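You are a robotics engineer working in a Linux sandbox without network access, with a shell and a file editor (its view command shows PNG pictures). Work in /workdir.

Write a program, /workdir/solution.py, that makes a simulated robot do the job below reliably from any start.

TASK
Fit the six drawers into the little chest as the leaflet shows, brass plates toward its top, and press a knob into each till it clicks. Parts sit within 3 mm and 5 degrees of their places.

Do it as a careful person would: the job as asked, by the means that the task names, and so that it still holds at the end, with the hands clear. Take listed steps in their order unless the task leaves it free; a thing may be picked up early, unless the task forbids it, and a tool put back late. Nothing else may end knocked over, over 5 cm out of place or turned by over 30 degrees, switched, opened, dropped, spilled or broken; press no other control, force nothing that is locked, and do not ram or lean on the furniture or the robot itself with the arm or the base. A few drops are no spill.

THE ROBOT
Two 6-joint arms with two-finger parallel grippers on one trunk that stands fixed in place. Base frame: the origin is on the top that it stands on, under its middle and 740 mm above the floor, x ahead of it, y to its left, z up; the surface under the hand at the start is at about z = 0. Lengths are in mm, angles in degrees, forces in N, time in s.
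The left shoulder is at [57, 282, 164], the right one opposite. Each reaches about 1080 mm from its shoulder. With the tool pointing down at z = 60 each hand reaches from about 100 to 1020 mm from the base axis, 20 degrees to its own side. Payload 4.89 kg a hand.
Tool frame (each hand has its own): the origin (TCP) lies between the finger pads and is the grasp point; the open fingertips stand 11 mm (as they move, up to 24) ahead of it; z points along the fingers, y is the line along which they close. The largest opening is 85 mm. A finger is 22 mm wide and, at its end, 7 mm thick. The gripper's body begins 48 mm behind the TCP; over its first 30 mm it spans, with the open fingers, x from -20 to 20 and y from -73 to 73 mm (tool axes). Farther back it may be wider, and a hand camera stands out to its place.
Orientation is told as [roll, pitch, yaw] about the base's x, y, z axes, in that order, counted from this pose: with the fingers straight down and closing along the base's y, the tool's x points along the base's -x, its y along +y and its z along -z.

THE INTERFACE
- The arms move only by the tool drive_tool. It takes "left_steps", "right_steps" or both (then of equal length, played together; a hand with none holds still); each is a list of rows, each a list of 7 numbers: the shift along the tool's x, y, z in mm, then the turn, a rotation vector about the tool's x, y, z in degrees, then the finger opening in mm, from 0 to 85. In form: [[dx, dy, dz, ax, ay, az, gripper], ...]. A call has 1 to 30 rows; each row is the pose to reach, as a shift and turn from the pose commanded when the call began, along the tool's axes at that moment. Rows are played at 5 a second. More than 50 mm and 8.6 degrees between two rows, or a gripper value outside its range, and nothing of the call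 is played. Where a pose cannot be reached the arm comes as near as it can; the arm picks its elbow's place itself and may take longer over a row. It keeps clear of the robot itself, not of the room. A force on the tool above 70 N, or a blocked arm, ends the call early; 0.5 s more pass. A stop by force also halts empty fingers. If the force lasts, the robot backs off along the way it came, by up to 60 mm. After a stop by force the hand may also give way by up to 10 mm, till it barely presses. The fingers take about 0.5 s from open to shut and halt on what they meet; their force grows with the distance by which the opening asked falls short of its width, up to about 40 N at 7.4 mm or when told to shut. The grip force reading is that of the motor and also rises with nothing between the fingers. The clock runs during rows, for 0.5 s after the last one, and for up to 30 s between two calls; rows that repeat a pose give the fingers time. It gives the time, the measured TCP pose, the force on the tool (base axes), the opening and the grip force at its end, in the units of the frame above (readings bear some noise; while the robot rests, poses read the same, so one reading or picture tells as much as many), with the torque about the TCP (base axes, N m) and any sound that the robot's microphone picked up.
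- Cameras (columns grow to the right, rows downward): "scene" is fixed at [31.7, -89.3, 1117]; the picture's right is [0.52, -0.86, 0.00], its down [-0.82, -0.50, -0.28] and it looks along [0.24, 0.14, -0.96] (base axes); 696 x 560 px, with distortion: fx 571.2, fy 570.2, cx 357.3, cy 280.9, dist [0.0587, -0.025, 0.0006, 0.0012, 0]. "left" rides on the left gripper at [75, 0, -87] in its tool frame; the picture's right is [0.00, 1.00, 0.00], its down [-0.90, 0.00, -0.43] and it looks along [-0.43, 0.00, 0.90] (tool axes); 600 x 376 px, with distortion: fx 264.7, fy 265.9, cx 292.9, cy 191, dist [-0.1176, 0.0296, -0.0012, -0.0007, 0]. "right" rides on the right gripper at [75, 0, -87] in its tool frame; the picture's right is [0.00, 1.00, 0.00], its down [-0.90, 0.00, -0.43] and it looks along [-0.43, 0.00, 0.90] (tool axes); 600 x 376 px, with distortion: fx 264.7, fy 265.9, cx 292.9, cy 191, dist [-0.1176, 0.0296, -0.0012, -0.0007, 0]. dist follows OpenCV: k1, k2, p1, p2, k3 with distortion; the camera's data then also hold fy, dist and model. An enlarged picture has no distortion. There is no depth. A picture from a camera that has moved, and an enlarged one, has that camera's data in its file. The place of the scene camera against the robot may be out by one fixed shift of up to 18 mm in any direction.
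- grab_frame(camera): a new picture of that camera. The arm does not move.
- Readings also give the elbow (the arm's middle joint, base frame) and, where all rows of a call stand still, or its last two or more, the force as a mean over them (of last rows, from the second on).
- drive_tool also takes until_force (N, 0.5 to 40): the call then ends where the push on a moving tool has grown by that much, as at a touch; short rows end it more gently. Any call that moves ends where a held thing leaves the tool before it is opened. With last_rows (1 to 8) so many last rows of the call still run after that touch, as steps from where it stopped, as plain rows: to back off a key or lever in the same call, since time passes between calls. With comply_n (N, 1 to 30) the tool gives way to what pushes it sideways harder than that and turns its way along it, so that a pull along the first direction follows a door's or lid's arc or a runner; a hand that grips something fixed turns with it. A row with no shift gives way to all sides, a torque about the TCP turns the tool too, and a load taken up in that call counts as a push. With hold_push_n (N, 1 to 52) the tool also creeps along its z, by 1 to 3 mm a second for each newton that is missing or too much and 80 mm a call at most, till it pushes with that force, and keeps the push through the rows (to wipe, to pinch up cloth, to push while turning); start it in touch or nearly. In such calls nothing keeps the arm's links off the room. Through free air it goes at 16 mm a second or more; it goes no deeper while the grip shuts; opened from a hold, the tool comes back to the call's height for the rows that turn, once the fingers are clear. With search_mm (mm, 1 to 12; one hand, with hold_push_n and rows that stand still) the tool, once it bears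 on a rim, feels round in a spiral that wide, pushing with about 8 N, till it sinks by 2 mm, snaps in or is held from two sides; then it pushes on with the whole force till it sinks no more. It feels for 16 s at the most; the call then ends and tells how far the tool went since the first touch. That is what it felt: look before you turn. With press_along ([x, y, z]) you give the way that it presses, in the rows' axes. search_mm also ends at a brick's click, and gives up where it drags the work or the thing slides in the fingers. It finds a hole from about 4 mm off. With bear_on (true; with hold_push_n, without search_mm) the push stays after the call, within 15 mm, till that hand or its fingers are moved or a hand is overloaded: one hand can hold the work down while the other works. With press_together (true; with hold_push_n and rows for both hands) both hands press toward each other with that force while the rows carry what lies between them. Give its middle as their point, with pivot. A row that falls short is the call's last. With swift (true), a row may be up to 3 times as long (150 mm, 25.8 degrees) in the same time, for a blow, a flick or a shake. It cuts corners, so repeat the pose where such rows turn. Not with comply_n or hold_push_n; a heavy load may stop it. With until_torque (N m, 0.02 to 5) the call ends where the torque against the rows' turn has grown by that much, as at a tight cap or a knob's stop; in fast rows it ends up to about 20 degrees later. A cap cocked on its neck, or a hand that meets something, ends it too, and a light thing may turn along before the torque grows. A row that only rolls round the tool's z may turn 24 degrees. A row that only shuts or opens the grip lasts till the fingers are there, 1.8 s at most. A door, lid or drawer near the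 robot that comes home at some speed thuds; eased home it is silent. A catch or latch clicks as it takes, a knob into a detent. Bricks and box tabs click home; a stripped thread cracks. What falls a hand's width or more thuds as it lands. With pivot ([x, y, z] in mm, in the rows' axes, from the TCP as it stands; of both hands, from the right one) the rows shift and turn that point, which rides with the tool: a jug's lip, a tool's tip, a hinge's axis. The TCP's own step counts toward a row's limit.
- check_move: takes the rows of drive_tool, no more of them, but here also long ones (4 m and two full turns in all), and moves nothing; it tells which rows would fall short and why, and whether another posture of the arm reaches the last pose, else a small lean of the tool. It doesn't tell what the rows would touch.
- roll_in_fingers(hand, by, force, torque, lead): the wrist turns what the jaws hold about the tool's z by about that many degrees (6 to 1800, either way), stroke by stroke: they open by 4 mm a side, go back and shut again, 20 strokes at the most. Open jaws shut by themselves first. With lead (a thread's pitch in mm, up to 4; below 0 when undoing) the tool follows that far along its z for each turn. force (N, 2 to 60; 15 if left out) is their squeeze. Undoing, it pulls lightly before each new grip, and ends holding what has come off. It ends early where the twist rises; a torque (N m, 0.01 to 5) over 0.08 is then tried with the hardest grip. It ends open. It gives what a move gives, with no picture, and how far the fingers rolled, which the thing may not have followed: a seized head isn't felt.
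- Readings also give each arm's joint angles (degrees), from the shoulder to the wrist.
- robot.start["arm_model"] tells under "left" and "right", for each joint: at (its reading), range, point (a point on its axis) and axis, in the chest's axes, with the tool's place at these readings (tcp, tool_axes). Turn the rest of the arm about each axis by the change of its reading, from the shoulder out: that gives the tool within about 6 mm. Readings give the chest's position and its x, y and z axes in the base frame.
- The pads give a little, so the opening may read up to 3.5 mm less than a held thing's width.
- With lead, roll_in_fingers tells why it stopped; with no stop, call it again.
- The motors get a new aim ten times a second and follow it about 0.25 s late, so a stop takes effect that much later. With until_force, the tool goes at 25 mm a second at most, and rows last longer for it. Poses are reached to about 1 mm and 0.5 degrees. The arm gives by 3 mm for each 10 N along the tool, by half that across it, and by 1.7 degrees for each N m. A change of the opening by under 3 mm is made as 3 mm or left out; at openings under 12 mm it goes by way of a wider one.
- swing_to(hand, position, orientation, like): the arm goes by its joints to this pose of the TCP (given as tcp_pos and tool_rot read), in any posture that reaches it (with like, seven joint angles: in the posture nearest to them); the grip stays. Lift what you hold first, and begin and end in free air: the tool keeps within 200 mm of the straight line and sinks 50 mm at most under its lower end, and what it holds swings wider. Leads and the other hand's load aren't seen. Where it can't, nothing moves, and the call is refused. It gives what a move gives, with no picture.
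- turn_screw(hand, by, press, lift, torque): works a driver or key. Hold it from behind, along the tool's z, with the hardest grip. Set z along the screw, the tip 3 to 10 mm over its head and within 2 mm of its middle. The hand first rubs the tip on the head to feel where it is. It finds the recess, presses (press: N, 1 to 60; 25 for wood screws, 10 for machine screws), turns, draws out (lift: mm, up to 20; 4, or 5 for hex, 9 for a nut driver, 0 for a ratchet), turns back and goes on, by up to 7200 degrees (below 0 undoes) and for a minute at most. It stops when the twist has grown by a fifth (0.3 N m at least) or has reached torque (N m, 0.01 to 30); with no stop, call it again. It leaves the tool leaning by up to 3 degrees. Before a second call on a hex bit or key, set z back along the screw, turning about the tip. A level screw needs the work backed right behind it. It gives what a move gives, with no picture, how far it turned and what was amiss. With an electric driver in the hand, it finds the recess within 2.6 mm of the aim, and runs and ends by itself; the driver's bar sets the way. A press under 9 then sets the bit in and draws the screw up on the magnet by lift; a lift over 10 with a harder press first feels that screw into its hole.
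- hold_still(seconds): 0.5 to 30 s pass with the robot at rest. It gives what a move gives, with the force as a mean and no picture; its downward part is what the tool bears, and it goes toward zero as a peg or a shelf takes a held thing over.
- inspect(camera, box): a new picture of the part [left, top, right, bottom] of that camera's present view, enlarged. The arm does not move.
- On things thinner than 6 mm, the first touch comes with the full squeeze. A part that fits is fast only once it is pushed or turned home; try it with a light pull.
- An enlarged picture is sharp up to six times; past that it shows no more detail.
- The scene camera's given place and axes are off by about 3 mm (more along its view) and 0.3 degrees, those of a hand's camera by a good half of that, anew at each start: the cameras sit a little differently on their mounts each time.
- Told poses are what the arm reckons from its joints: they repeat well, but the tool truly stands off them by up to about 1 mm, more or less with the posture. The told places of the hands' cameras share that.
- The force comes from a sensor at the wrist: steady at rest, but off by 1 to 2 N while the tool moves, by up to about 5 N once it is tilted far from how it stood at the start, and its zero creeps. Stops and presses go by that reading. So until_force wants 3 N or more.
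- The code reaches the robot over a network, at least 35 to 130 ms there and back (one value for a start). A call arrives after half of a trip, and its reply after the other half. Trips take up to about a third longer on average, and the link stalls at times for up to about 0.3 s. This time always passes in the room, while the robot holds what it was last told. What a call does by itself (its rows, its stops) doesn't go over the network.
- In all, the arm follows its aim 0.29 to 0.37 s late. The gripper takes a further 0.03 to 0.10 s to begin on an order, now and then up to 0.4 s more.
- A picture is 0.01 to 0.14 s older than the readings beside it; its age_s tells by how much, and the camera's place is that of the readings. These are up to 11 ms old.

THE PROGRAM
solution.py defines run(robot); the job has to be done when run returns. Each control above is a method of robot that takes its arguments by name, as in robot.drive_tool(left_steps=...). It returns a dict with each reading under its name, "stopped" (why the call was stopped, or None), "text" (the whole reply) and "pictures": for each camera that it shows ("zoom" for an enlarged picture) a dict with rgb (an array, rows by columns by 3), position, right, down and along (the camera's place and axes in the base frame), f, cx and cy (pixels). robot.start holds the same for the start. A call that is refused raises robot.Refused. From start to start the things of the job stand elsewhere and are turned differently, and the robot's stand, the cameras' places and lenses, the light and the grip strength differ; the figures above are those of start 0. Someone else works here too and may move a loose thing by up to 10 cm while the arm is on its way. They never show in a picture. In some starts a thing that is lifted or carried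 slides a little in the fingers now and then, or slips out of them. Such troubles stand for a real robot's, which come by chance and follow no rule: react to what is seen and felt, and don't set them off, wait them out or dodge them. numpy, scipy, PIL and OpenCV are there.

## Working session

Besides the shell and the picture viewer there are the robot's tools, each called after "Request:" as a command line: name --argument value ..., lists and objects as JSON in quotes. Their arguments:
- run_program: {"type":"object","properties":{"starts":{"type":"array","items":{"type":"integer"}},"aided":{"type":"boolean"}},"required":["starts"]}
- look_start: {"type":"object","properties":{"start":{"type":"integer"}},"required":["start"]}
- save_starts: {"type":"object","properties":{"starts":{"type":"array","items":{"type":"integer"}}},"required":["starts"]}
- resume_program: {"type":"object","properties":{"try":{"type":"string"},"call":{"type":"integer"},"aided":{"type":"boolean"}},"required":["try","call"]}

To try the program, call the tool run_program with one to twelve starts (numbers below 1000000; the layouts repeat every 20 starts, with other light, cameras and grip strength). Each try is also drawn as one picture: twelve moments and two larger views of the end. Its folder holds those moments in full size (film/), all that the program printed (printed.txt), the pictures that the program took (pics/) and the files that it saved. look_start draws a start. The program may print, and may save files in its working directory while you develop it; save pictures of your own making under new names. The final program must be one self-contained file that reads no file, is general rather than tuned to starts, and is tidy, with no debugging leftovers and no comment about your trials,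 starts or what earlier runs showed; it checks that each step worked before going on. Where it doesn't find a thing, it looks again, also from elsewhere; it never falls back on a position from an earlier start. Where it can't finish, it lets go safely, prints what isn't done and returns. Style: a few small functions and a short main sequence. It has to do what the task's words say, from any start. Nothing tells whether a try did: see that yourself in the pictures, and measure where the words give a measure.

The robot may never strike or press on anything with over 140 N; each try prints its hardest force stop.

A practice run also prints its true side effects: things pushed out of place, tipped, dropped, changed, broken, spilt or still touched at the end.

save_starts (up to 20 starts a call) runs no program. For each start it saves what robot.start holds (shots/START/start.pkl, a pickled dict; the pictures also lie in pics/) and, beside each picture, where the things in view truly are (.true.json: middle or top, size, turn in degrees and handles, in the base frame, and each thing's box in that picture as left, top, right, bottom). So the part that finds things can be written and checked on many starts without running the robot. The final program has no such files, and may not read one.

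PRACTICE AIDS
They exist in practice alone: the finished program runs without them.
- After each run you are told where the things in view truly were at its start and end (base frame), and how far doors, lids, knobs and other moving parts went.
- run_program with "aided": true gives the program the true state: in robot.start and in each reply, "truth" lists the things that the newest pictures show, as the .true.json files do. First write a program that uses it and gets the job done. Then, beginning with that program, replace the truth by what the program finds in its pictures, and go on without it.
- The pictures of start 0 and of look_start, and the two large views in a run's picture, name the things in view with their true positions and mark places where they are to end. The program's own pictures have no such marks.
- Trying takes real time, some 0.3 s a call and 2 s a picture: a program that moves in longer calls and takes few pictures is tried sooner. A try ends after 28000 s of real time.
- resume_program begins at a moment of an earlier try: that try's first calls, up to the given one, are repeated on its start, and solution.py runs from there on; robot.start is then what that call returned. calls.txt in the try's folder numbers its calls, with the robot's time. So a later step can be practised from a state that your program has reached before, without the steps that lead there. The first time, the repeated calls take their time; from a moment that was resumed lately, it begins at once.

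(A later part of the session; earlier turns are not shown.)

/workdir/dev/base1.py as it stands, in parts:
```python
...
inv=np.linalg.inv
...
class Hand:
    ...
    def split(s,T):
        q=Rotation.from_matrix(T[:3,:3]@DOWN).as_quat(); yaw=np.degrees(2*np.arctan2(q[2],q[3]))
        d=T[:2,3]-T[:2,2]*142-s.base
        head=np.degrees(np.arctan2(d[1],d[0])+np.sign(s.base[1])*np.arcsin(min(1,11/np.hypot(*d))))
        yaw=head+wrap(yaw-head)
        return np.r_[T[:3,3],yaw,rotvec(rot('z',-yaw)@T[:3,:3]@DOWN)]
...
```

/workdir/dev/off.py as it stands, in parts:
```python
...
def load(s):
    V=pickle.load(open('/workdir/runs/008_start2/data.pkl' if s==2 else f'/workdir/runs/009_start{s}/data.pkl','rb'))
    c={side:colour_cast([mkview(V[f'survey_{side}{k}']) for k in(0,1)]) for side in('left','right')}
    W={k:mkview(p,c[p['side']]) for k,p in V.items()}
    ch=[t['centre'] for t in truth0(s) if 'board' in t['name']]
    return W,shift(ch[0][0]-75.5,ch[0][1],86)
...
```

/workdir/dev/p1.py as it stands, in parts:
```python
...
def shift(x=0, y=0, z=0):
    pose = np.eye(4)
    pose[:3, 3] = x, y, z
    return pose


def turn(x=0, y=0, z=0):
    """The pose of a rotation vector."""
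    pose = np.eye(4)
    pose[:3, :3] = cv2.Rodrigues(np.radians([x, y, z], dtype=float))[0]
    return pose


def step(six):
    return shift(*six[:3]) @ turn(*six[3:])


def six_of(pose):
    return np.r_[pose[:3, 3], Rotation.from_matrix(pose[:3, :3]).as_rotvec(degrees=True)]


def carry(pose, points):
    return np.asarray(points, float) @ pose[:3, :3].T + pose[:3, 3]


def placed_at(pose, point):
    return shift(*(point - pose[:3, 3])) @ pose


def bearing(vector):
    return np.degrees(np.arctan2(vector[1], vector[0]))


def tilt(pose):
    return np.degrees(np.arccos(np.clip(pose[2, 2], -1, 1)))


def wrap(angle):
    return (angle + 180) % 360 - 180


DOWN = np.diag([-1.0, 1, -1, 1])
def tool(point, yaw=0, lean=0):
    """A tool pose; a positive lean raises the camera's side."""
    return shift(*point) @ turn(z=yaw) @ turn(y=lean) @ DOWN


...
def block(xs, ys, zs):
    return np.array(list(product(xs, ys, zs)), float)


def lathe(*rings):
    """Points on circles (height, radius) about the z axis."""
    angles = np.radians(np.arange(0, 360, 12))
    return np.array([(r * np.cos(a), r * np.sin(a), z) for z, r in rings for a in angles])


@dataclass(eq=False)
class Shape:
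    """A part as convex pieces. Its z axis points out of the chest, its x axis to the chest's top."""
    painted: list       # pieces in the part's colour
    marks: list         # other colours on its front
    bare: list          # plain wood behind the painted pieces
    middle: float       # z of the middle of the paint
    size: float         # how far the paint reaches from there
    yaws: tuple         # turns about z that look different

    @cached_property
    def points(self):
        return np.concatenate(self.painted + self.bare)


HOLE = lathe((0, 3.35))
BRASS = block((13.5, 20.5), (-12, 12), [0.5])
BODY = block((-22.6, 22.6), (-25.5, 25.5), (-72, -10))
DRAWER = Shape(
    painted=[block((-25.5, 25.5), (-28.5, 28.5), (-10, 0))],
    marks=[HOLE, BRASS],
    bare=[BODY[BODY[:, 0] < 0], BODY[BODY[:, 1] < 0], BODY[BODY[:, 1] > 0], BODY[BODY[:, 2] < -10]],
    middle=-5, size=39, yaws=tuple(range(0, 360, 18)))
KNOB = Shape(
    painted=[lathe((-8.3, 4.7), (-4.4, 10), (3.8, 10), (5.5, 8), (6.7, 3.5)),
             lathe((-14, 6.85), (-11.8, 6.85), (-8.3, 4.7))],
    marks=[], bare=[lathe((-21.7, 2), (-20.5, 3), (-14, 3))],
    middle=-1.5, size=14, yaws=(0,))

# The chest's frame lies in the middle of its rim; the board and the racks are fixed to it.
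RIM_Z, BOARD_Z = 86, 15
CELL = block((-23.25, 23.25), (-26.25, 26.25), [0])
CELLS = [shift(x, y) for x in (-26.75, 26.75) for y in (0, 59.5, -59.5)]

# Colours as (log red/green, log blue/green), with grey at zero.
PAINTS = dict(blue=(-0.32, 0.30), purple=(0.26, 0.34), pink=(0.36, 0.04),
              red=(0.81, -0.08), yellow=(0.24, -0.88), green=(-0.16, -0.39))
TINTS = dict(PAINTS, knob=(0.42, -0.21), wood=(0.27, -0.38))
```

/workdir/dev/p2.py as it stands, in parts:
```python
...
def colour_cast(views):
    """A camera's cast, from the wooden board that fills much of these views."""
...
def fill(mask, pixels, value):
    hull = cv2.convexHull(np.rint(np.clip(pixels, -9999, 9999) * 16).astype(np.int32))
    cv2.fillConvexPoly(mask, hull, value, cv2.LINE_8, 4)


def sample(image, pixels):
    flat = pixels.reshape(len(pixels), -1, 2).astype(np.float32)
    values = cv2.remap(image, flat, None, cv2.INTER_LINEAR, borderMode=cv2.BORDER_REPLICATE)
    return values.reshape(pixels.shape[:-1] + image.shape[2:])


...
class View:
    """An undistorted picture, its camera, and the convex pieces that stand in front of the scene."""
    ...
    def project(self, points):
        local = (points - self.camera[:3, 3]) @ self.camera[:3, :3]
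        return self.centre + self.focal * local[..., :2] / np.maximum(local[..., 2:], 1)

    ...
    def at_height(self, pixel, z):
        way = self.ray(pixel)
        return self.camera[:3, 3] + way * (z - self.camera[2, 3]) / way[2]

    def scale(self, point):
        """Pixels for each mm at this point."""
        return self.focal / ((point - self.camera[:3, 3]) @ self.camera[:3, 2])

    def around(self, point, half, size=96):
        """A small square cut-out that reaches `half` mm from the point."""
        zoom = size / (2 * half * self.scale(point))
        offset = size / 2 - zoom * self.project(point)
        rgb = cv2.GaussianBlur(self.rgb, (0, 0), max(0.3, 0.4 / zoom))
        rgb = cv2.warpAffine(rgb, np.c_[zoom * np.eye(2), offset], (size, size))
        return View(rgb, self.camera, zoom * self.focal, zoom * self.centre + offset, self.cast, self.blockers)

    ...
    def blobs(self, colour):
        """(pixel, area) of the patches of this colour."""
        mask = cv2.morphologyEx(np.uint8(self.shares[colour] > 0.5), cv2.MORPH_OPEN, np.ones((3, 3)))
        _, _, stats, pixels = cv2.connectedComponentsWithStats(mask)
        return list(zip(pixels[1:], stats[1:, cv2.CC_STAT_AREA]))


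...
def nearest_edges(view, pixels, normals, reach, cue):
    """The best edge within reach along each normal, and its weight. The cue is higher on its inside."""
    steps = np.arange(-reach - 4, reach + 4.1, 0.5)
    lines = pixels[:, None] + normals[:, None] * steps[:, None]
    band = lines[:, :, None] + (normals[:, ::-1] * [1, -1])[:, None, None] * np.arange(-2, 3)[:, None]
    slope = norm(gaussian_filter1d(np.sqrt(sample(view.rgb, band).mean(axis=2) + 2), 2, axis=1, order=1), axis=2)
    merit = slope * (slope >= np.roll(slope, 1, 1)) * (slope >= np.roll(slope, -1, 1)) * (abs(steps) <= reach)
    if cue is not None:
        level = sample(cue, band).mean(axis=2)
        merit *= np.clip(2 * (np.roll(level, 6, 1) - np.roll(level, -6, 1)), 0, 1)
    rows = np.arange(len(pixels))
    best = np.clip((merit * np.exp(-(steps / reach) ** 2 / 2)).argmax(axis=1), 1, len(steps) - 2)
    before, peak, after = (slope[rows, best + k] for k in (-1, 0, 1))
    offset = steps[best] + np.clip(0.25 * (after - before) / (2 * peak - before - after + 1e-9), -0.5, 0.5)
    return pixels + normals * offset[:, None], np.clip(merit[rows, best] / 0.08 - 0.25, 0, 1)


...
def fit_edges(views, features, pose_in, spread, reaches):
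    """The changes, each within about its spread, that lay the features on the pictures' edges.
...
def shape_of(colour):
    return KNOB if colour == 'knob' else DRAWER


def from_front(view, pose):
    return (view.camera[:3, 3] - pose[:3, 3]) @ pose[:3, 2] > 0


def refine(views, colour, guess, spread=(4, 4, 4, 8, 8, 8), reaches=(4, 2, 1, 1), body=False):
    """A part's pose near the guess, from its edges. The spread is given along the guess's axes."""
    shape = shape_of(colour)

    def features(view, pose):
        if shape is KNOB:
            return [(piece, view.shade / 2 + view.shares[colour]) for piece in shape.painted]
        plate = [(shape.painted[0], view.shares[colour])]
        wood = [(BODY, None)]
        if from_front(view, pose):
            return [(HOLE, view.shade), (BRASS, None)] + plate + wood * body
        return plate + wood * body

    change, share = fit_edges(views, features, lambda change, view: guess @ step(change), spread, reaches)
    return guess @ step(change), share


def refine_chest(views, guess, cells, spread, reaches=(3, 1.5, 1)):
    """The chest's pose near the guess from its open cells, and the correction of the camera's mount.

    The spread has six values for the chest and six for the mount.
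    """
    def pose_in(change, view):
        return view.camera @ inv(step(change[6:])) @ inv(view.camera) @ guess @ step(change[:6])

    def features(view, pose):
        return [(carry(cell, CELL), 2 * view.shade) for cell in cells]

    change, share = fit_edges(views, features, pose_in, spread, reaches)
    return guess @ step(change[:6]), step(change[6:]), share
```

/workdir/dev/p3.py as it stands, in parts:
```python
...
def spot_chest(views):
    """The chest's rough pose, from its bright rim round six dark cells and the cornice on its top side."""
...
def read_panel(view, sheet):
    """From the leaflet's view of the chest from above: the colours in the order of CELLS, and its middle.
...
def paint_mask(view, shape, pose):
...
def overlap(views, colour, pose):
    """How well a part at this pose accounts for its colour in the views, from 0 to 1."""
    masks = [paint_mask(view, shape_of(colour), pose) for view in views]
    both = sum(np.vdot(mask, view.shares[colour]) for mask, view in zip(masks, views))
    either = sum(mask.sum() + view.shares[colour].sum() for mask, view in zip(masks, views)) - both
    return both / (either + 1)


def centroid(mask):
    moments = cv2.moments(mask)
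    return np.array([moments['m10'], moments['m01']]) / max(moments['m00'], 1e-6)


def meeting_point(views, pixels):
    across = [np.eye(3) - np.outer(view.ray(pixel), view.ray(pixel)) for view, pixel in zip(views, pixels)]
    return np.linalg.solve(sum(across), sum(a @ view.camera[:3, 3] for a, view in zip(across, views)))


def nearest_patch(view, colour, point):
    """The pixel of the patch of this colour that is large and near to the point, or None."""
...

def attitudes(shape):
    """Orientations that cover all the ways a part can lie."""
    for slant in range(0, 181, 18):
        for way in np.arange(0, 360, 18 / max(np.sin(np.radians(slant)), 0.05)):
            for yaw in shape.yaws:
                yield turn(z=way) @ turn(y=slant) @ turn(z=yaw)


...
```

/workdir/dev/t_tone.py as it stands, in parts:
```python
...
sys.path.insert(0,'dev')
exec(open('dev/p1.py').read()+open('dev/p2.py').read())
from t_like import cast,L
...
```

View /tmp/a.png

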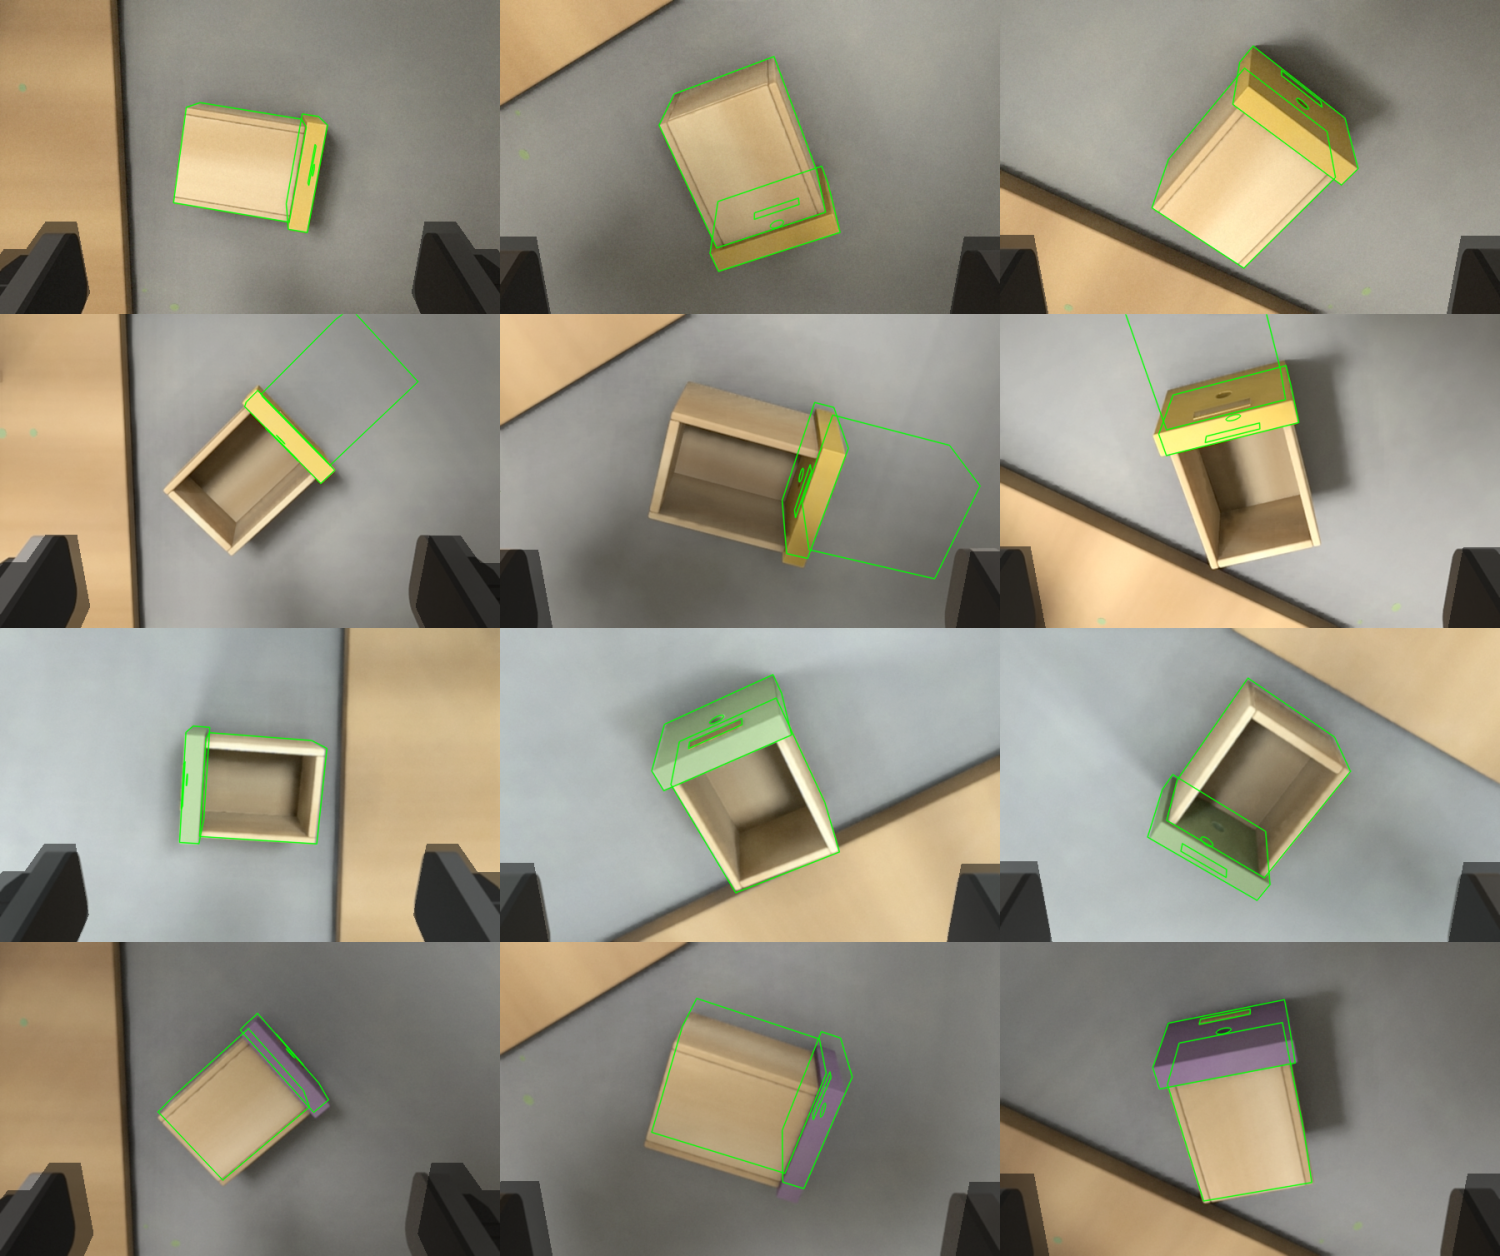

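```bash
cd /workdir && python3 - <<'E'
s=open('dev/p1.py').read()
a=s.index("@dataclass(eq=False)\nclass Shape"); b=s.index("# The chest's frame")
s=s[:a]+'''@dataclass(eq=False)
class Shape:
    """A part as convex pieces. In its place, its z points out of the chest and its x to the chest's top."""
    painted: list       # the pieces in the part's colour
    marks: list         # other colours on its front
    bare: list          # plain wood behind the painted pieces
    middle: float       # z of the middle of the paint
    size: float         # how far the paint reaches from there
    round: bool

    @cached_property
    def points(self):
        return np.concatenate(self.painted + self.bare)


HOLE = lathe((0, 3.35))
BRASS = block((13.5, 20.5), (-12, 12), [0.5])
FRONT = block((-25.5, 25.5), (-28.5, 28.5), (-10, 0))
BODY = block((-22.6, 22.6), (-25.5, 25.5), (-72, -10))
WALLS = [BODY[BODY[:, 0] < 0], BODY[BODY[:, 1] < 0], BODY[BODY[:, 1] > 0], BODY[BODY[:, 2] < -10]]
DRAWER = Shape([FRONT], [HOLE, BRASS], WALLS, middle=-5, size=39, round=False)

HEAD = lathe((-8.3, 4.7), (-4.4, 10), (3.8, 10), (5.5, 8), (6.7, 3.5))
COLLAR = lathe((-14, 6.85), (-11.8, 6.85), (-8.3, 4.7))
PEG = lathe((-21.7, 2), (-20.5, 3), (-14, 3))
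KNOB = Shape([HEAD, COLLAR], [], [PEG], middle=-1.5, size=14, round=True)

'''+s[b:]
s=s.replace('''CELLS = [shift(x, y) for x in (-26.75, 26.75) for y in (0, 59.5, -59.5)]
''','''CELLS = [shift(x, y) for x in (-26.75, 26.75) for y in (0, 59.5, -59.5)]       # the lower row first
DRAWER_IN_CELL, KNOB_IN_DRAWER = shift(z=10), shift(z=14)
SLOTS = [shift(-34.5, side * y, -45) for side in (-1, 1) for y in (200, 270, 340)]
BOARD = block((-100, 251), (-430, 430), (-86, -71))
FIXTURES = [BOARD,
            block((-57, 57), (-93, 93), (-71, 0)),          # carcass
            block((57, 66), (-99, 99), (-71, 6)),           # cornice
            block((-77, -57), (-85, 85), (-71, -2)),        # feet
            block((-70, 76), (-104, 104), (-71, -52)),      # cradle
            block((-53, -16), (182, 358), (-71, -59)),      # racks
            block((-53, -16), (-358, -182), (-71, -59))]

# The leaflet's frame lies in the middle of its view from above, with x up the sheet.
SHEET = block((-70, 232), (-78, 350), (-10, 2))
SHEET_SLOPE, PANEL_Z = 63, 61
''')
s=s.replace('''def bearing(vector):''','''def level(pose):
    return shift(*pose[:3, 3]) @ turn(z=bearing(pose[:, 0]))


def bearing(vector):''')
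open('dev/p1.py','w').write(s)

s=open('dev/p2.py').read()
a=s.index("def refine(views"); b=s.index("def refine_chest")
s=s[:a]+'''def refine(views, colour, guess, spread=(4, 4, 4, 8, 8, 8), reaches=(4, 2, 1, 1), body=True):
    """A part's pose near the guess, from its edges. The spread is given along the guess's axes."""
    def features(view, pose):
        if colour == 'knob':
            return [(piece, view.shade / 2 + view.shares[colour]) for piece in (HEAD, COLLAR)]
        marks = [(HOLE, view.shade), (BRASS, None)] if from_front(view, pose) else []
        return marks + [(FRONT, view.shares[colour])] + ([(BODY, None)] if body else [])

    change, share = fit_edges(views, features, lambda change, view: guess @ step(change), spread, reaches)
    return guess @ step(change), share


'''+s[b:]
s=s.replace("        level = sample(cue, band).mean(axis=2)\n        merit *= np.clip(2 * (np.roll(level, 6, 1) - np.roll(level, -6, 1)), 0, 1)","        cues = sample(cue, band).mean(axis=2)\n        merit *= np.clip(2 * (np.roll(cues, 6, 1) - np.roll(cues, -6, 1)), 0, 1)")
open('dev/p2.py','w').write(s)

s=open('dev/p3.py').read()
a=s.index("def attitudes(shape)")
s=s[:a]+'''def woodiness(views, pose):
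    """How much of a drawer's body, at this pose, is wood in the views."""
    wood = area = 0
    for view in views:
        mask = np.zeros_like(view.free)
        fill(mask, view.project(carry(pose, BODY)), 1)
        fill(mask, view.project(carry(pose, FRONT)), 0)
        wood, area = wood + np.vdot(mask, view.shares['wood']), area + np.vdot(mask, view.free)
    return (wood + 100) / (area + 100)


def attitudes(shape):
    """Orientations that cover all the ways a part can lie."""
    for slant in range(0, 181, 18):
        for way in np.arange(0, 360, 18 / max(np.sin(np.radians(slant)), 0.05)):
            for yaw in range(0, 1 if shape.round else 360, 18):
                yield turn(z=way) @ turn(y=slant) @ turn(z=yaw)


def rough_poses(cuts, colour):
    """Poses of all attitudes that put the part's paint where the cut-outs show it, the best first."""
    shape = shape_of(colour)
    aim = meeting_point(cuts, [centroid(cut.shares[colour]) for cut in cuts])
    poses = []
    for attitude in attitudes(shape):
        pose = shift(*aim) @ attitude @ shift(z=-shape.middle)
        drawn = meeting_point(cuts, [centroid(paint_mask(cut, shape, pose)) for cut in cuts])
        poses.append(shift(*(aim - drawn)) @ pose)
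    return sorted((pose for pose in poses if carry(pose, shape.points)[:, 2].min() > -0.3 * shape.size),
                  key=lambda pose: -overlap(cuts, colour, pose))


def solve_pose(views, colour, point):
    """The pose of the part that two or more views show near this point, and how well it fits."""
    shape = shape_of(colour)
    sights = [(view, pixel) for view in views if (pixel := nearest_patch(view, colour, point)) is not None]
    if len(sights) < 2:
        return None, 0
    middle = meeting_point(*zip(*sights))
    guesses = rough_poses([view.around(middle, 1.4 * shape.size, 64) for view in views], colour)[:5]
    cuts = [view.around(middle, 1.4 * shape.size, 160) for view in views]
    reaches = np.array([0.1, 0.05]) * shape.size
    guesses = [refine(cuts, colour, guess, reaches=reaches, body=False)[0] for guess in guesses]
    if shape is DRAWER:     # its front looks much the same turned over or turned round
        guesses.sort(key=lambda pose: -overlap(cuts, colour, pose))
        guesses = [guess @ shift(z=shape.middle) @ turn(*half_turn) @ shift(z=-shape.middle)
                   for guess in guesses[:2] for half_turn in np.r_[np.zeros((1, 3)), 180 * np.eye(3)]]
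    rated = []
    for guess in guesses:
        if carry(guess, shape.points)[:, 2].min() > -8 and overlap(cuts, colour, guess) > 0.25:
            pose, share = refine(views, colour, guess, reaches=(2.5, 1.5, 1))
            doubt = 0 if shape is KNOB else 0.2 * (1 - woodiness(views, pose))
            rated.append((pose, (share + overlap(cuts, colour, pose)) / 2 - doubt))
    return max(rated, key=lambda pair: pair[1], default=(None, 0))
'''
open('dev/p3.py','w').write(s)
E
cat > dev/p4.py <<'E'


# ---------------------------------------------------------------- the hands

OPEN = 85
WRIST = (0, 0, -242)        # where the last two joints' axes cross


class Setback(Exception):
    """A step didn't go as planned."""


def fingertip(opening):
    return np.sqrt(57 ** 2 - (opening / 2 - 6.2) ** 2) - 33


def finger_pieces(opening):
    tip, pieces = fingertip(opening), []
    for side in (-1, 1):
        def ys(inner, outer):
            return side * (opening / 2 + inner), side * (opening / 2 + outer)

        linkage = block((-20, 20), ys(0, 28), (-60, tip - 42))
        linkage[::2, 1] = side * np.tile((10, 60 + 0.15 * opening), 2)
        pieces += [block((-8, 8), ys(0, 7.5), (tip - 3, tip)), block((-11, 11), ys(0, 7.5), (tip - 38, tip - 3)),
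                   block((-8, 8), ys(7.5, 15), (tip - 42, tip - 7)), linkage]
    return pieces


def filled(piece, spacing):
    """Points all through a piece with eight corners."""
    points = piece.reshape(2, 2, 2, 3)
    for axis in range(3):
        first, last = np.split(points, 2, axis)
        shares = np.linspace(0, 1, 2 + int(norm(last - first, axis=3).max() / spacing))
        points = np.concatenate([first + share * (last - first) for share in shares], axis)
    return points.reshape(-1, 3)


@cache
def hand_points(opening):
    fingers = [filled(piece, 14 if piece[:, 2].min() < -50 else 7) for piece in finger_pieces(opening)]
    palm, camera = block((-20, 20), (-73, 73), (-78, -58)), block((45, 102), (-26, 26), (-118, -74))
    trunk = lathe(*((z, 46) for z in range(-78, -310, -25)))[::2]
    return np.concatenate(fingers + [filled(palm, 20), filled(camera, 14), trunk])


def camera_of(picture):
    pose = shift(*picture['position'])
    pose[:3, :3] = Rotation.from_matrix(np.c_[picture['right'], picture['down'], picture['along']]).as_matrix()
    return pose


class Hand:
    def __init__(self, robot, side):
        self.robot, self.side, self.sign = robot, side, 1 if side == 'left' else -1
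        self.base = np.array(robot.start['arm_model'][side]['point'][0][:2])
        self.rest = tool([*(self.base + (320, 100 * self.sign)), 320])
        self.read(robot.start)
        self.aim, self.landings, self.grip = self.pose, 0, OPEN     # the commanded pose and opening
        self.lens = robot.start['pictures'][side]
        self.mount = inv(self.pose) @ camera_of(self.lens)
        self.mount_error, self.cast = np.eye(4), np.zeros(2)
        self.load = self.held = None        # the part in the fingers and its pose in the tool's frame

    def read(self, reply):
        self.pose = shift(*reply[self.side + '_tcp_pos'])
        self.pose[:3, :3] = Rotation.from_euler('xyz', reply[self.side + '_tool_rot'], degrees=True).as_matrix()
        self.pose = self.pose @ DOWN
        self.opening, self.report = reply[self.side + '_opening'], reply['text']
        self.wrench = np.r_[reply[self.side + '_ft_force'], reply[self.side + '_ft_torque']]

    def radius(self, pose):
        return norm(carry(pose, WRIST)[:2] - self.base)

    def heading(self, pose):
        """The way the arm points with the tool at this pose; the wrist is set off to one side."""
        offset = np.degrees(np.arcsin(134 / max(134, self.radius(pose))))
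        return bearing(carry(pose, WRIST)[:2] - self.base) + self.sign * offset

    def yaw(self, pose):
        """The tool's yaw, counted so that the last joint is within half a turn of its middle."""
        _, _, z, w = Rotation.from_matrix((pose @ DOWN)[:3, :3]).as_quat()
        return self.heading(pose) + wrap(np.degrees(2 * np.arctan2(z, w)) - self.heading(pose))

    def points(self, pose, opening):
        """Points of the hand and of the wrist's joints."""
        sideways = turn(z=self.heading(pose))[:3, 1]
        outward = np.cross(sideways, -pose[:3, 2])
        joint = carry(pose, WRIST) - 100 * outward / norm(outward)
        housing = lathe(*((self.sign * z, 52) for z in range(-60, 190, 40)))[::3]
        housing = carry(shift(*joint) @ turn(z=self.heading(pose)) @ turn(x=-90), housing)
        return np.r_[carry(pose, hand_points(round(opening))), housing]

    def path(self, start, goals, stride, swing=8.3):
        """Poses through the goals, at most a stride and a swing apart."""
        def numbers(pose):
            return np.r_[pose[:3, 3], self.yaw(pose), six_of(turn(z=-self.yaw(pose)) @ pose @ DOWN)[3:]]

        poses = []
        for first, last in pairwise(map(numbers, [start, *goals])):
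            way = last - first
            count = int(max(norm(way[:3]) / stride, (abs(way[3]) + norm(way[4:])) / swing)) + 1
            poses += [shift(*at[:3]) @ turn(z=at[3]) @ turn(*at[4:]) @ DOWN
                      for at in np.linspace(first, last, count + 1)[1:]]
        return poses

    def rows(self, poses):
        return {self.side + '_steps': [[*six_of(inv(self.aim) @ pose).tolist(), float(self.grip)] for pose in poses]}

    def reaches(self, goals):
        try:
            return 'every row is in reach' in self.robot.check_move(**self.rows(self.path(self.aim, goals, 2000, 80)))
        except self.robot.Refused:
            return False

    def drive(self, poses, **feel):
        """Plays the poses; tells whether a touch ended the call. Any other stop is a setback."""
        reply = self.robot.drive_tool(**self.rows(poses), **feel)
        self.read(reply)
        note_drive(self, poses, reply, feel)
        error = six_of(inv(poses[-1]) @ self.pose)
        if reply['stopped'] or 'hold_push_n' in feel or norm(error[:3]) > 2.5:
            self.aim, self.landings = self.pose, 0
        else:       # the commanded pose isn't told, so it is kept as a running mean of the landings
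            self.landings = min(self.landings + 1, 6)
            self.aim = poses[-1] @ step(error / self.landings)
        if self.load and self.opening < 10:
            self.load = None
            raise Setback('a part slipped out of the fingers')
        if reply['stopped'] and not feel:
            raise Setback(reply['stopped'])
        return bool(reply['stopped'])

    def move(self, *goals):
        poses = self.path(self.aim, goals, 30 if self.load else 45) + [goals[-1]]
        for first in range(0, len(poses), 30):
            self.drive(poses[first:first + 30])

    def feel_to(self, goal, force):
        """Moves slowly toward the goal; tells whether something was in the way."""
        return self.drive(self.path(self.aim, [goal], 10), until_force=force)

    def jaws(self, opening):
        self.grip = opening
        self.drive([self.aim])

    def facing(self, point, distance, yaw, lean):
        """A tool pose from which the camera looks at the point; the yaw is counted from the way to it."""
        pose = tool((0, 0, 0), bearing(point[:2] - self.base) + yaw, lean)
        return shift(*(point - carry(pose @ self.mount, (0, 0, distance)))) @ pose

    def picture(self, box):
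        picture = self.robot.inspect(camera=self.side, box=[int(edge) for edge in box])['pictures']['zoom']
        view = View(np.float32(picture['rgb']), camera_of(picture) @ self.mount_error, picture['f'],
                    np.array([picture['cx'], picture['cy']]), self.cast,
                    [carry(self.pose, piece) for piece in finger_pieces(self.opening)])
        note_view(self, view)
        return view

    def view(self, point, half):
        """An enlarged picture that shows at least `half` mm all round the point."""
        local = carry(inv(self.pose @ self.mount), point)
        lens = self.lens
        matrix = np.array([[lens['f'], 0, lens['cx']], [0, lens['fy'], lens['cy']], [0, 0, 1]])
        pixel = cv2.projectPoints(local[None], np.zeros(3), np.zeros(3), matrix, np.array(lens['dist']))[0].ravel()
        middle = np.array(lens['rgb'].shape[1::-1]) / 2
        extent = middle * np.clip(half * lens['f'] / local[2] / middle[1], 1 / 6, 1)
        pixel = np.clip(pixel, extent, 2 * middle - extent)
        return self.picture([*(pixel - extent), *(pixel + extent)])
E
cat > dev/p5.py <<'E'


# ---------------------------------------------------------------- the bench

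@dataclass(eq=False)
class Part:
    colour: str
    pose: np.ndarray
    clicked: bool = False

    @property
    def shape(self):
        return shape_of(self.colour)

    def pieces(self, pose=None):
        return [carry(self.pose if pose is None else pose, piece) for piece in self.shape.painted + self.shape.bare]


@cache
def part_points(shape):
    return shape.points[::3] if shape is KNOB else np.r_[filled(FRONT, 12), filled(BODY, 14)]


class Bench:
    """What is known to be where, and the moves and looks that keep clear of it."""

    def __init__(self, robot):
        self.hands = [Hand(robot, 'left'), Hand(robot, 'right')]
        self.chest = self.sheet = None
        self.loose, self.fitted = [], []

    def obstacles(self, but=None):
        """(pose, piece) of everything that stands on the table."""
        things = [(part.pose, part.shape.points) for part in self.loose + self.fitted if part is not but]
        if self.chest is not None:
            things += [(self.chest, piece) for piece in FIXTURES]
        if self.sheet is not None:      # with the wall behind it
            things += [(self.sheet, SHEET), (level(self.sheet), block((165, 600), (-2000, 2000), (-100, 2000)))]
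        return things

    def clearance(self, points, but=None):
        gap = points[:, 2].min()
        for pose, piece in self.obstacles(but):
            local = (points - pose[:3, 3]) @ pose[:3, :3]
            gap = min(gap, np.maximum(piece.min(axis=0) - local, local - piece.max(axis=0)).max(axis=1).min())
        return gap

    def nearest_hands(self, point):
        return sorted(self.hands, key=lambda hand: norm(point[:2] - hand.base))

    def take(self, hand):
        """Gets the other hand out of this one's way."""
        for other in self.hands:
            if other is not hand:
                self.park(other)
        return hand

    def park(self, hand):
        if norm(hand.aim[:3, 3] - hand.rest[:3, 3]) > 10:
            self.travel(hand, hand.rest, OPEN)

    def route(self, hand, start, goal, load=None, held=None):
        """Up, across at the lowest height that is clear, and down. It bends round the arm's own base."""
        across = [start, goal]
        nearest = min(hand.path(start, [goal], 40), key=hand.radius)
        if hand.radius(nearest) < min(240, hand.radius(start) - 5, hand.radius(goal) - 5):
            away = carry(nearest, WRIST)[:2] - hand.base
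            across.insert(1, shift(*away * (280 / norm(away) - 1)) @ nearest)
        lowest = max(start[2, 3], goal[2, 3], 0 if load else 205)
        for height in np.arange(lowest, lowest + 260, 15):
            way = [shift(z=height - pose[2, 3]) @ pose for pose in across]
            poses = way[:1] + hand.path(way[0], way[1:], 25, 15)
            points = [hand.points(pose, OPEN if load is None else 60) for pose in poses]
            points += [carry(pose @ held, part_points(load.shape)) for pose in poses if load]
            if self.clearance(np.concatenate(points), load) > 12:
                break
        return way + [goal]

    def travel(self, hand, goal, opening=None):
        way = self.route(hand, hand.aim, goal, hand.load, hand.held)
        if opening is not None and hand.aim[2, 3] < 150:
            hand.move(way.pop(0))
        hand.grip = hand.grip if opening is None else opening
        hand.move(*way)
        if norm(hand.pose[:3, 3] - goal[:3, 3]) > 4:
            raise Setback('the arm fell short')

    def views(self, hand, point, distance, half, stances):
        """Views of the point from those stances (yaw, lean) that can be reached and that differ."""
        ways = []
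        for stance in stances:
            pose = hand.facing(point, distance, *stance)
            way = (pose @ hand.mount)[:3, 2]
            if any(way @ other > 0.94 for other in ways) or hand.radius(pose) < 200:
                continue
            if self.clearance(hand.points(pose, OPEN)) > 25 and self.take(hand).reaches(self.route(hand, hand.aim, pose)):
                self.travel(hand, pose, OPEN)
                ways.append(way)
                yield hand.view(point, half)

    def overview(self, hand):
        """Two pictures of this hand's half of the table."""
        self.travel(self.take(hand), tool([385, 25 + 305 * hand.sign, 420], lean=10), OPEN)
        return [hand.picture(box) for box in ([0, 20, 330, 228], [270, 20, 600, 228])]

    def surveys(self):
        """Pictures of the whole table at first, then closer ones of one area after another."""
        yield [view for hand in self.hands[::-1] for view in self.overview(hand)]
        for x, y in product((330, 140, 500), (0, -270, 270, -540, 540, 800)):
            point = np.array([x, y, 30.0])
            stances = [(0, 15), (0, 35), (60, 35), (-60, 35), (0, 55), (0, 0)]
            yield list(islice(chain(*(self.views(hand, point, 340, 150, stances) for hand in self.nearest_hands(point))), 1))


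def find_chest(bench):
    """Finds the chest, and sets each camera's colours and mount by looking at it from three sides."""
    for hand in bench.hands:
        hand.move(placed_at(hand.aim, [*hand.aim[:2, 3], 400]))
    seen = []
    for hand in bench.hands:
        views = bench.overview(hand)
        hand.cast = colour_cast(views)
        seen += [replace(view, cast=hand.cast) for view in views]
    for views in chain([seen], bench.surveys()):
        rough = spot_chest(views)
        note('rough chest', rough)
        if rough is not None and all(calibrate(bench, hand, rough) for hand in bench.hands[::-1]):
            return seen
    raise Setback('the chest was not found')


def calibrate(bench, hand, rough):
    stances = [(0, 25), (85, 0), (-85, 0), (0, 0), (60, 40), (-60, 40)]
    views = list(islice(bench.views(hand, rough[:3, 3], 240, 100, stances), 3))
    if len(views) < 2:
        return False
    rough, _, _ = refine_chest(views[:1], rough, CELLS, [5, 5, 0, 0, 0, 3] + [0] * 6, (8, 4, 2))
    chest, error, share = refine_chest(views, rough, CELLS, (4, 4, 0.3, 0, 0, 2, 3, 3, 3, 0.3, 0.3, 0.3), (7, 4, 2, 1, 1))
    note('calibrate', hand.side, chest, error, share)
    if share < 0.7:
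        return False
    hand.mount_error = hand.mount_error @ error
    bench.chest = chest if bench.chest is None else chest @ step(six_of(inv(chest) @ bench.chest) / 2)
    return True


def read_leaflet(bench):
    """The drawers' colours in the order of CELLS. The leaflet stands beyond the board."""
    foot = np.array([carry(bench.chest, BOARD)[:, 0].max() + 17, bench.chest[1, 3], 0])
    sheet = shift(*foot) @ turn(y=-SHEET_SLOPE) @ shift(x=100)
    for distance, y in product((400, 330), (-130, 0, -260, 130)):
        plane = sheet @ shift(y=y)
        for hand in bench.nearest_hands(plane[:3, 3]):
            for view in bench.views(hand, plane[:3, 3], distance, 0.38 * distance, [(0, -15), (-20 * hand.sign, 5)]):
                if panel := read_panel(view, plane):
                    bench.sheet = placed_at(sheet, view.at_height(view.project(panel[1]), PANEL_Z))
                    note('leaflet', panel[0], bench.sheet)
                    return panel[0]
    raise Setback('the leaflet could not be read')


def sightings(bench, views, colour):
    """(view, pixel, point) of patches that may be such a part, the likeliest first."""
    height, whole, least = (41, 320, 0.25) if colour == 'knob' else (65, 2900, 0.08)
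    rated = []
    for view in views:
        printed = np.zeros_like(view.free)
        fill(printed, view.project(carry(bench.sheet, SHEET)), 1)
        for pixel, area in view.blobs(colour):
            point = view.at_height(pixel, height)
            share = area / view.scale(point) ** 2 / whole
            if least < share < 2.5 and point[0] < bench.sheet[0, 3] + 120:
                rated.append((min(share, 1 / share) - printed[int(pixel[1]), int(pixel[0])], view, pixel, point))
    return [entry[1:] for entry in sorted(rated, key=lambda entry: -entry[0])]


def settled(bench, colour, pose):
    """The pose made exact where the part stands upright; a knob's y axis is made level."""
    if colour != 'knob':
        return level(pose) if tilt(pose) < 4 else pose
    holes = [bench.chest @ slot for slot in SLOTS] + [part.pose @ KNOB_IN_DRAWER for part in bench.fitted]
    if any(norm(hole[:2, 3] - pose[:2, 3]) < 4 and abs(hole[2, 3] - pose[2, 3]) < 4 for hole in holes):
        return shift(*pose[:3, 3])
    return shift(*pose[:3, 3]) @ turn(z=bearing(pose[:, 2])) @ turn(y=tilt(pose))


def examine(bench, colour, point):
    """Looks at a place from several sides; the pose of the part of this colour there, or None."""
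    stances = [(65, 0), (-65, 0), (0, 48), (0, 25), (0, -5), (70, 45), (-70, 45), (140, 0), (-140, 0)]
    distance, half = (200, 55) if colour == 'knob' else (240, 95)
    views, best = [], (None, 0.55)
    for view in islice(chain(*(bench.views(hand, point, distance, half, stances)
                               for hand in bench.nearest_hands(point))), 4):
        views.append(view)
        if len(views) > 1:
            pose, fit = solve_pose(views[-3:], colour, point)
            note('examine', colour, point, len(views), pose, fit)
            best = (pose, fit) if fit > best[1] - 0.05 else best
            if fit > 0.8 and (len(views) > 2 or tilt(pose) < 4) or len(views) > 2 and fit == 0:
                break
    return None if best[0] is None else settled(bench, colour, best[0])


def find_parts(bench, first_views=None):
    """Learns afresh where the loose parts are."""
    def lacking(colour):
        return sum(part.colour == colour for part in bench.loose + bench.fitted) < (6 if colour == 'knob' else 1)

    bench.loose, tried = [], []
    for views in chain([first_views] if first_views else [], bench.surveys()):
        for colour in TINTS.keys() - {'wood'} if False else [*PAINTS, 'knob']:
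            looks = 0
            for view, pixel, point in sightings(bench, views, colour):
                def shows(place, within):
                    return norm(view.project(place) - pixel) < within * view.scale(place)

                known = [part.pose[:3, 3] for part in bench.loose + bench.fitted if part.colour == colour]
                known += [place for other, place in tried if other == colour]
                if not lacking(colour) or looks > 2 or any(shows(place, 15) for place in known):
                    continue
                slots = [bench.chest @ slot for slot in SLOTS if colour == 'knob']
                pose = next((slot for slot in slots if shows(slot[:3, 3], 10)), None)
                if pose is None:
                    pose, looks = examine(bench, colour, point), looks + 1
                if pose is None or any(norm(pose[:3, 3] - place) < 12 for place in known):
                    tried.append((colour, point))
                else:
                    bench.loose.append(Part(colour, pose))
        note('found', [(part.colour, part.pose) for part in bench.loose])
        if not any(map(lacking, [*PAINTS, 'knob'])):
            return


# ---------------------------------------------------------------- choosing a grip

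@dataclass(eq=False)
class Grip:
    pose: np.ndarray    # of the tool, in the part's frame
    width: float
    lean: float
    cost: float


@cache
def grips(shape):
    # z on the part, depth of the fingertips beyond it, offset toward the camera, widths by yaw, leans, cost
    front = {0: 57, 90: 51, 180: 57, 270: 51}
    head = dict.fromkeys(range(0, 360, 30), 20)
    kinds = ([(-5, 9, 0, front, range(-110, 111, 5), 0), (-5, 3.5, 0, front, range(-30, 31, 5), 40),
              (-58, 8, 0, {0: 51, 180: 51}, range(90, 271, 5), 40)] if shape is DRAWER else
             [(0, 7.5, 0, head, range(-180, 180, 5), 0), (0, 5, 4, head, range(-180, 180, 5), 10)])
    return [Grip(tool((0, 0, z), yaw, lean) @ shift(offset, 0, depth - fingertip(width)), width, wrap(lean), cost)
            for z, depth, offset, widths, leans, cost in kinds for yaw, width in widths.items() for lean in leans]


def strain(hand, pose):
    """How awkward a tool pose is for this arm."""
    twist = abs(hand.yaw(pose) - hand.heading(pose))
    if tilt(pose @ DOWN) > 63 or twist > 170 or hand.radius(pose) < 205:
        return np.inf
    return tilt(pose @ DOWN) + twist / 15 + max(0, 240 - hand.radius(pose)) + norm(pose[:2, 3] - hand.base) / 8


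def picks(bench, part, pose):
    """(cost, hand, grip) of the ways to take the part at this pose, the best first."""
    found = []
    for grip in grips(part.shape):
        grasp = pose @ grip.pose
        if tilt(grasp @ DOWN) > 63 or abs(grasp[2, 1]) > 0.7 - 0.5 * part.shape.round:
            continue
        for hand in bench.hands:
            if (cost := strain(hand, grasp)) < np.inf:
                way_in = [hand.points(grasp @ shift(z=-back), grip.width + 12) for back in (0, 25, 50)]
                if (gap := bench.clearance(np.concatenate(way_in), part)) > 1.5:
                    found.append((cost + grip.cost + 6 * max(0, 6 - gap), hand, grip))
    return sorted(found, key=lambda pick: pick[0])


def resting_places(bench, part, attitudes):
    """Poses in which the part would rest on free spots of the board."""
    spots = [carry(bench.chest, (x, y, BOARD_Z - RIM_Z)) for x in range(40, 201, 20) for y in range(-380, 381, 20)]
    room = [min(120, bench.clearance(np.array([spot + (0, 0, 200)]) * (1, 1, 1), part)) for spot in spots]
    return spots, room
E
```

```text
(no output)
```

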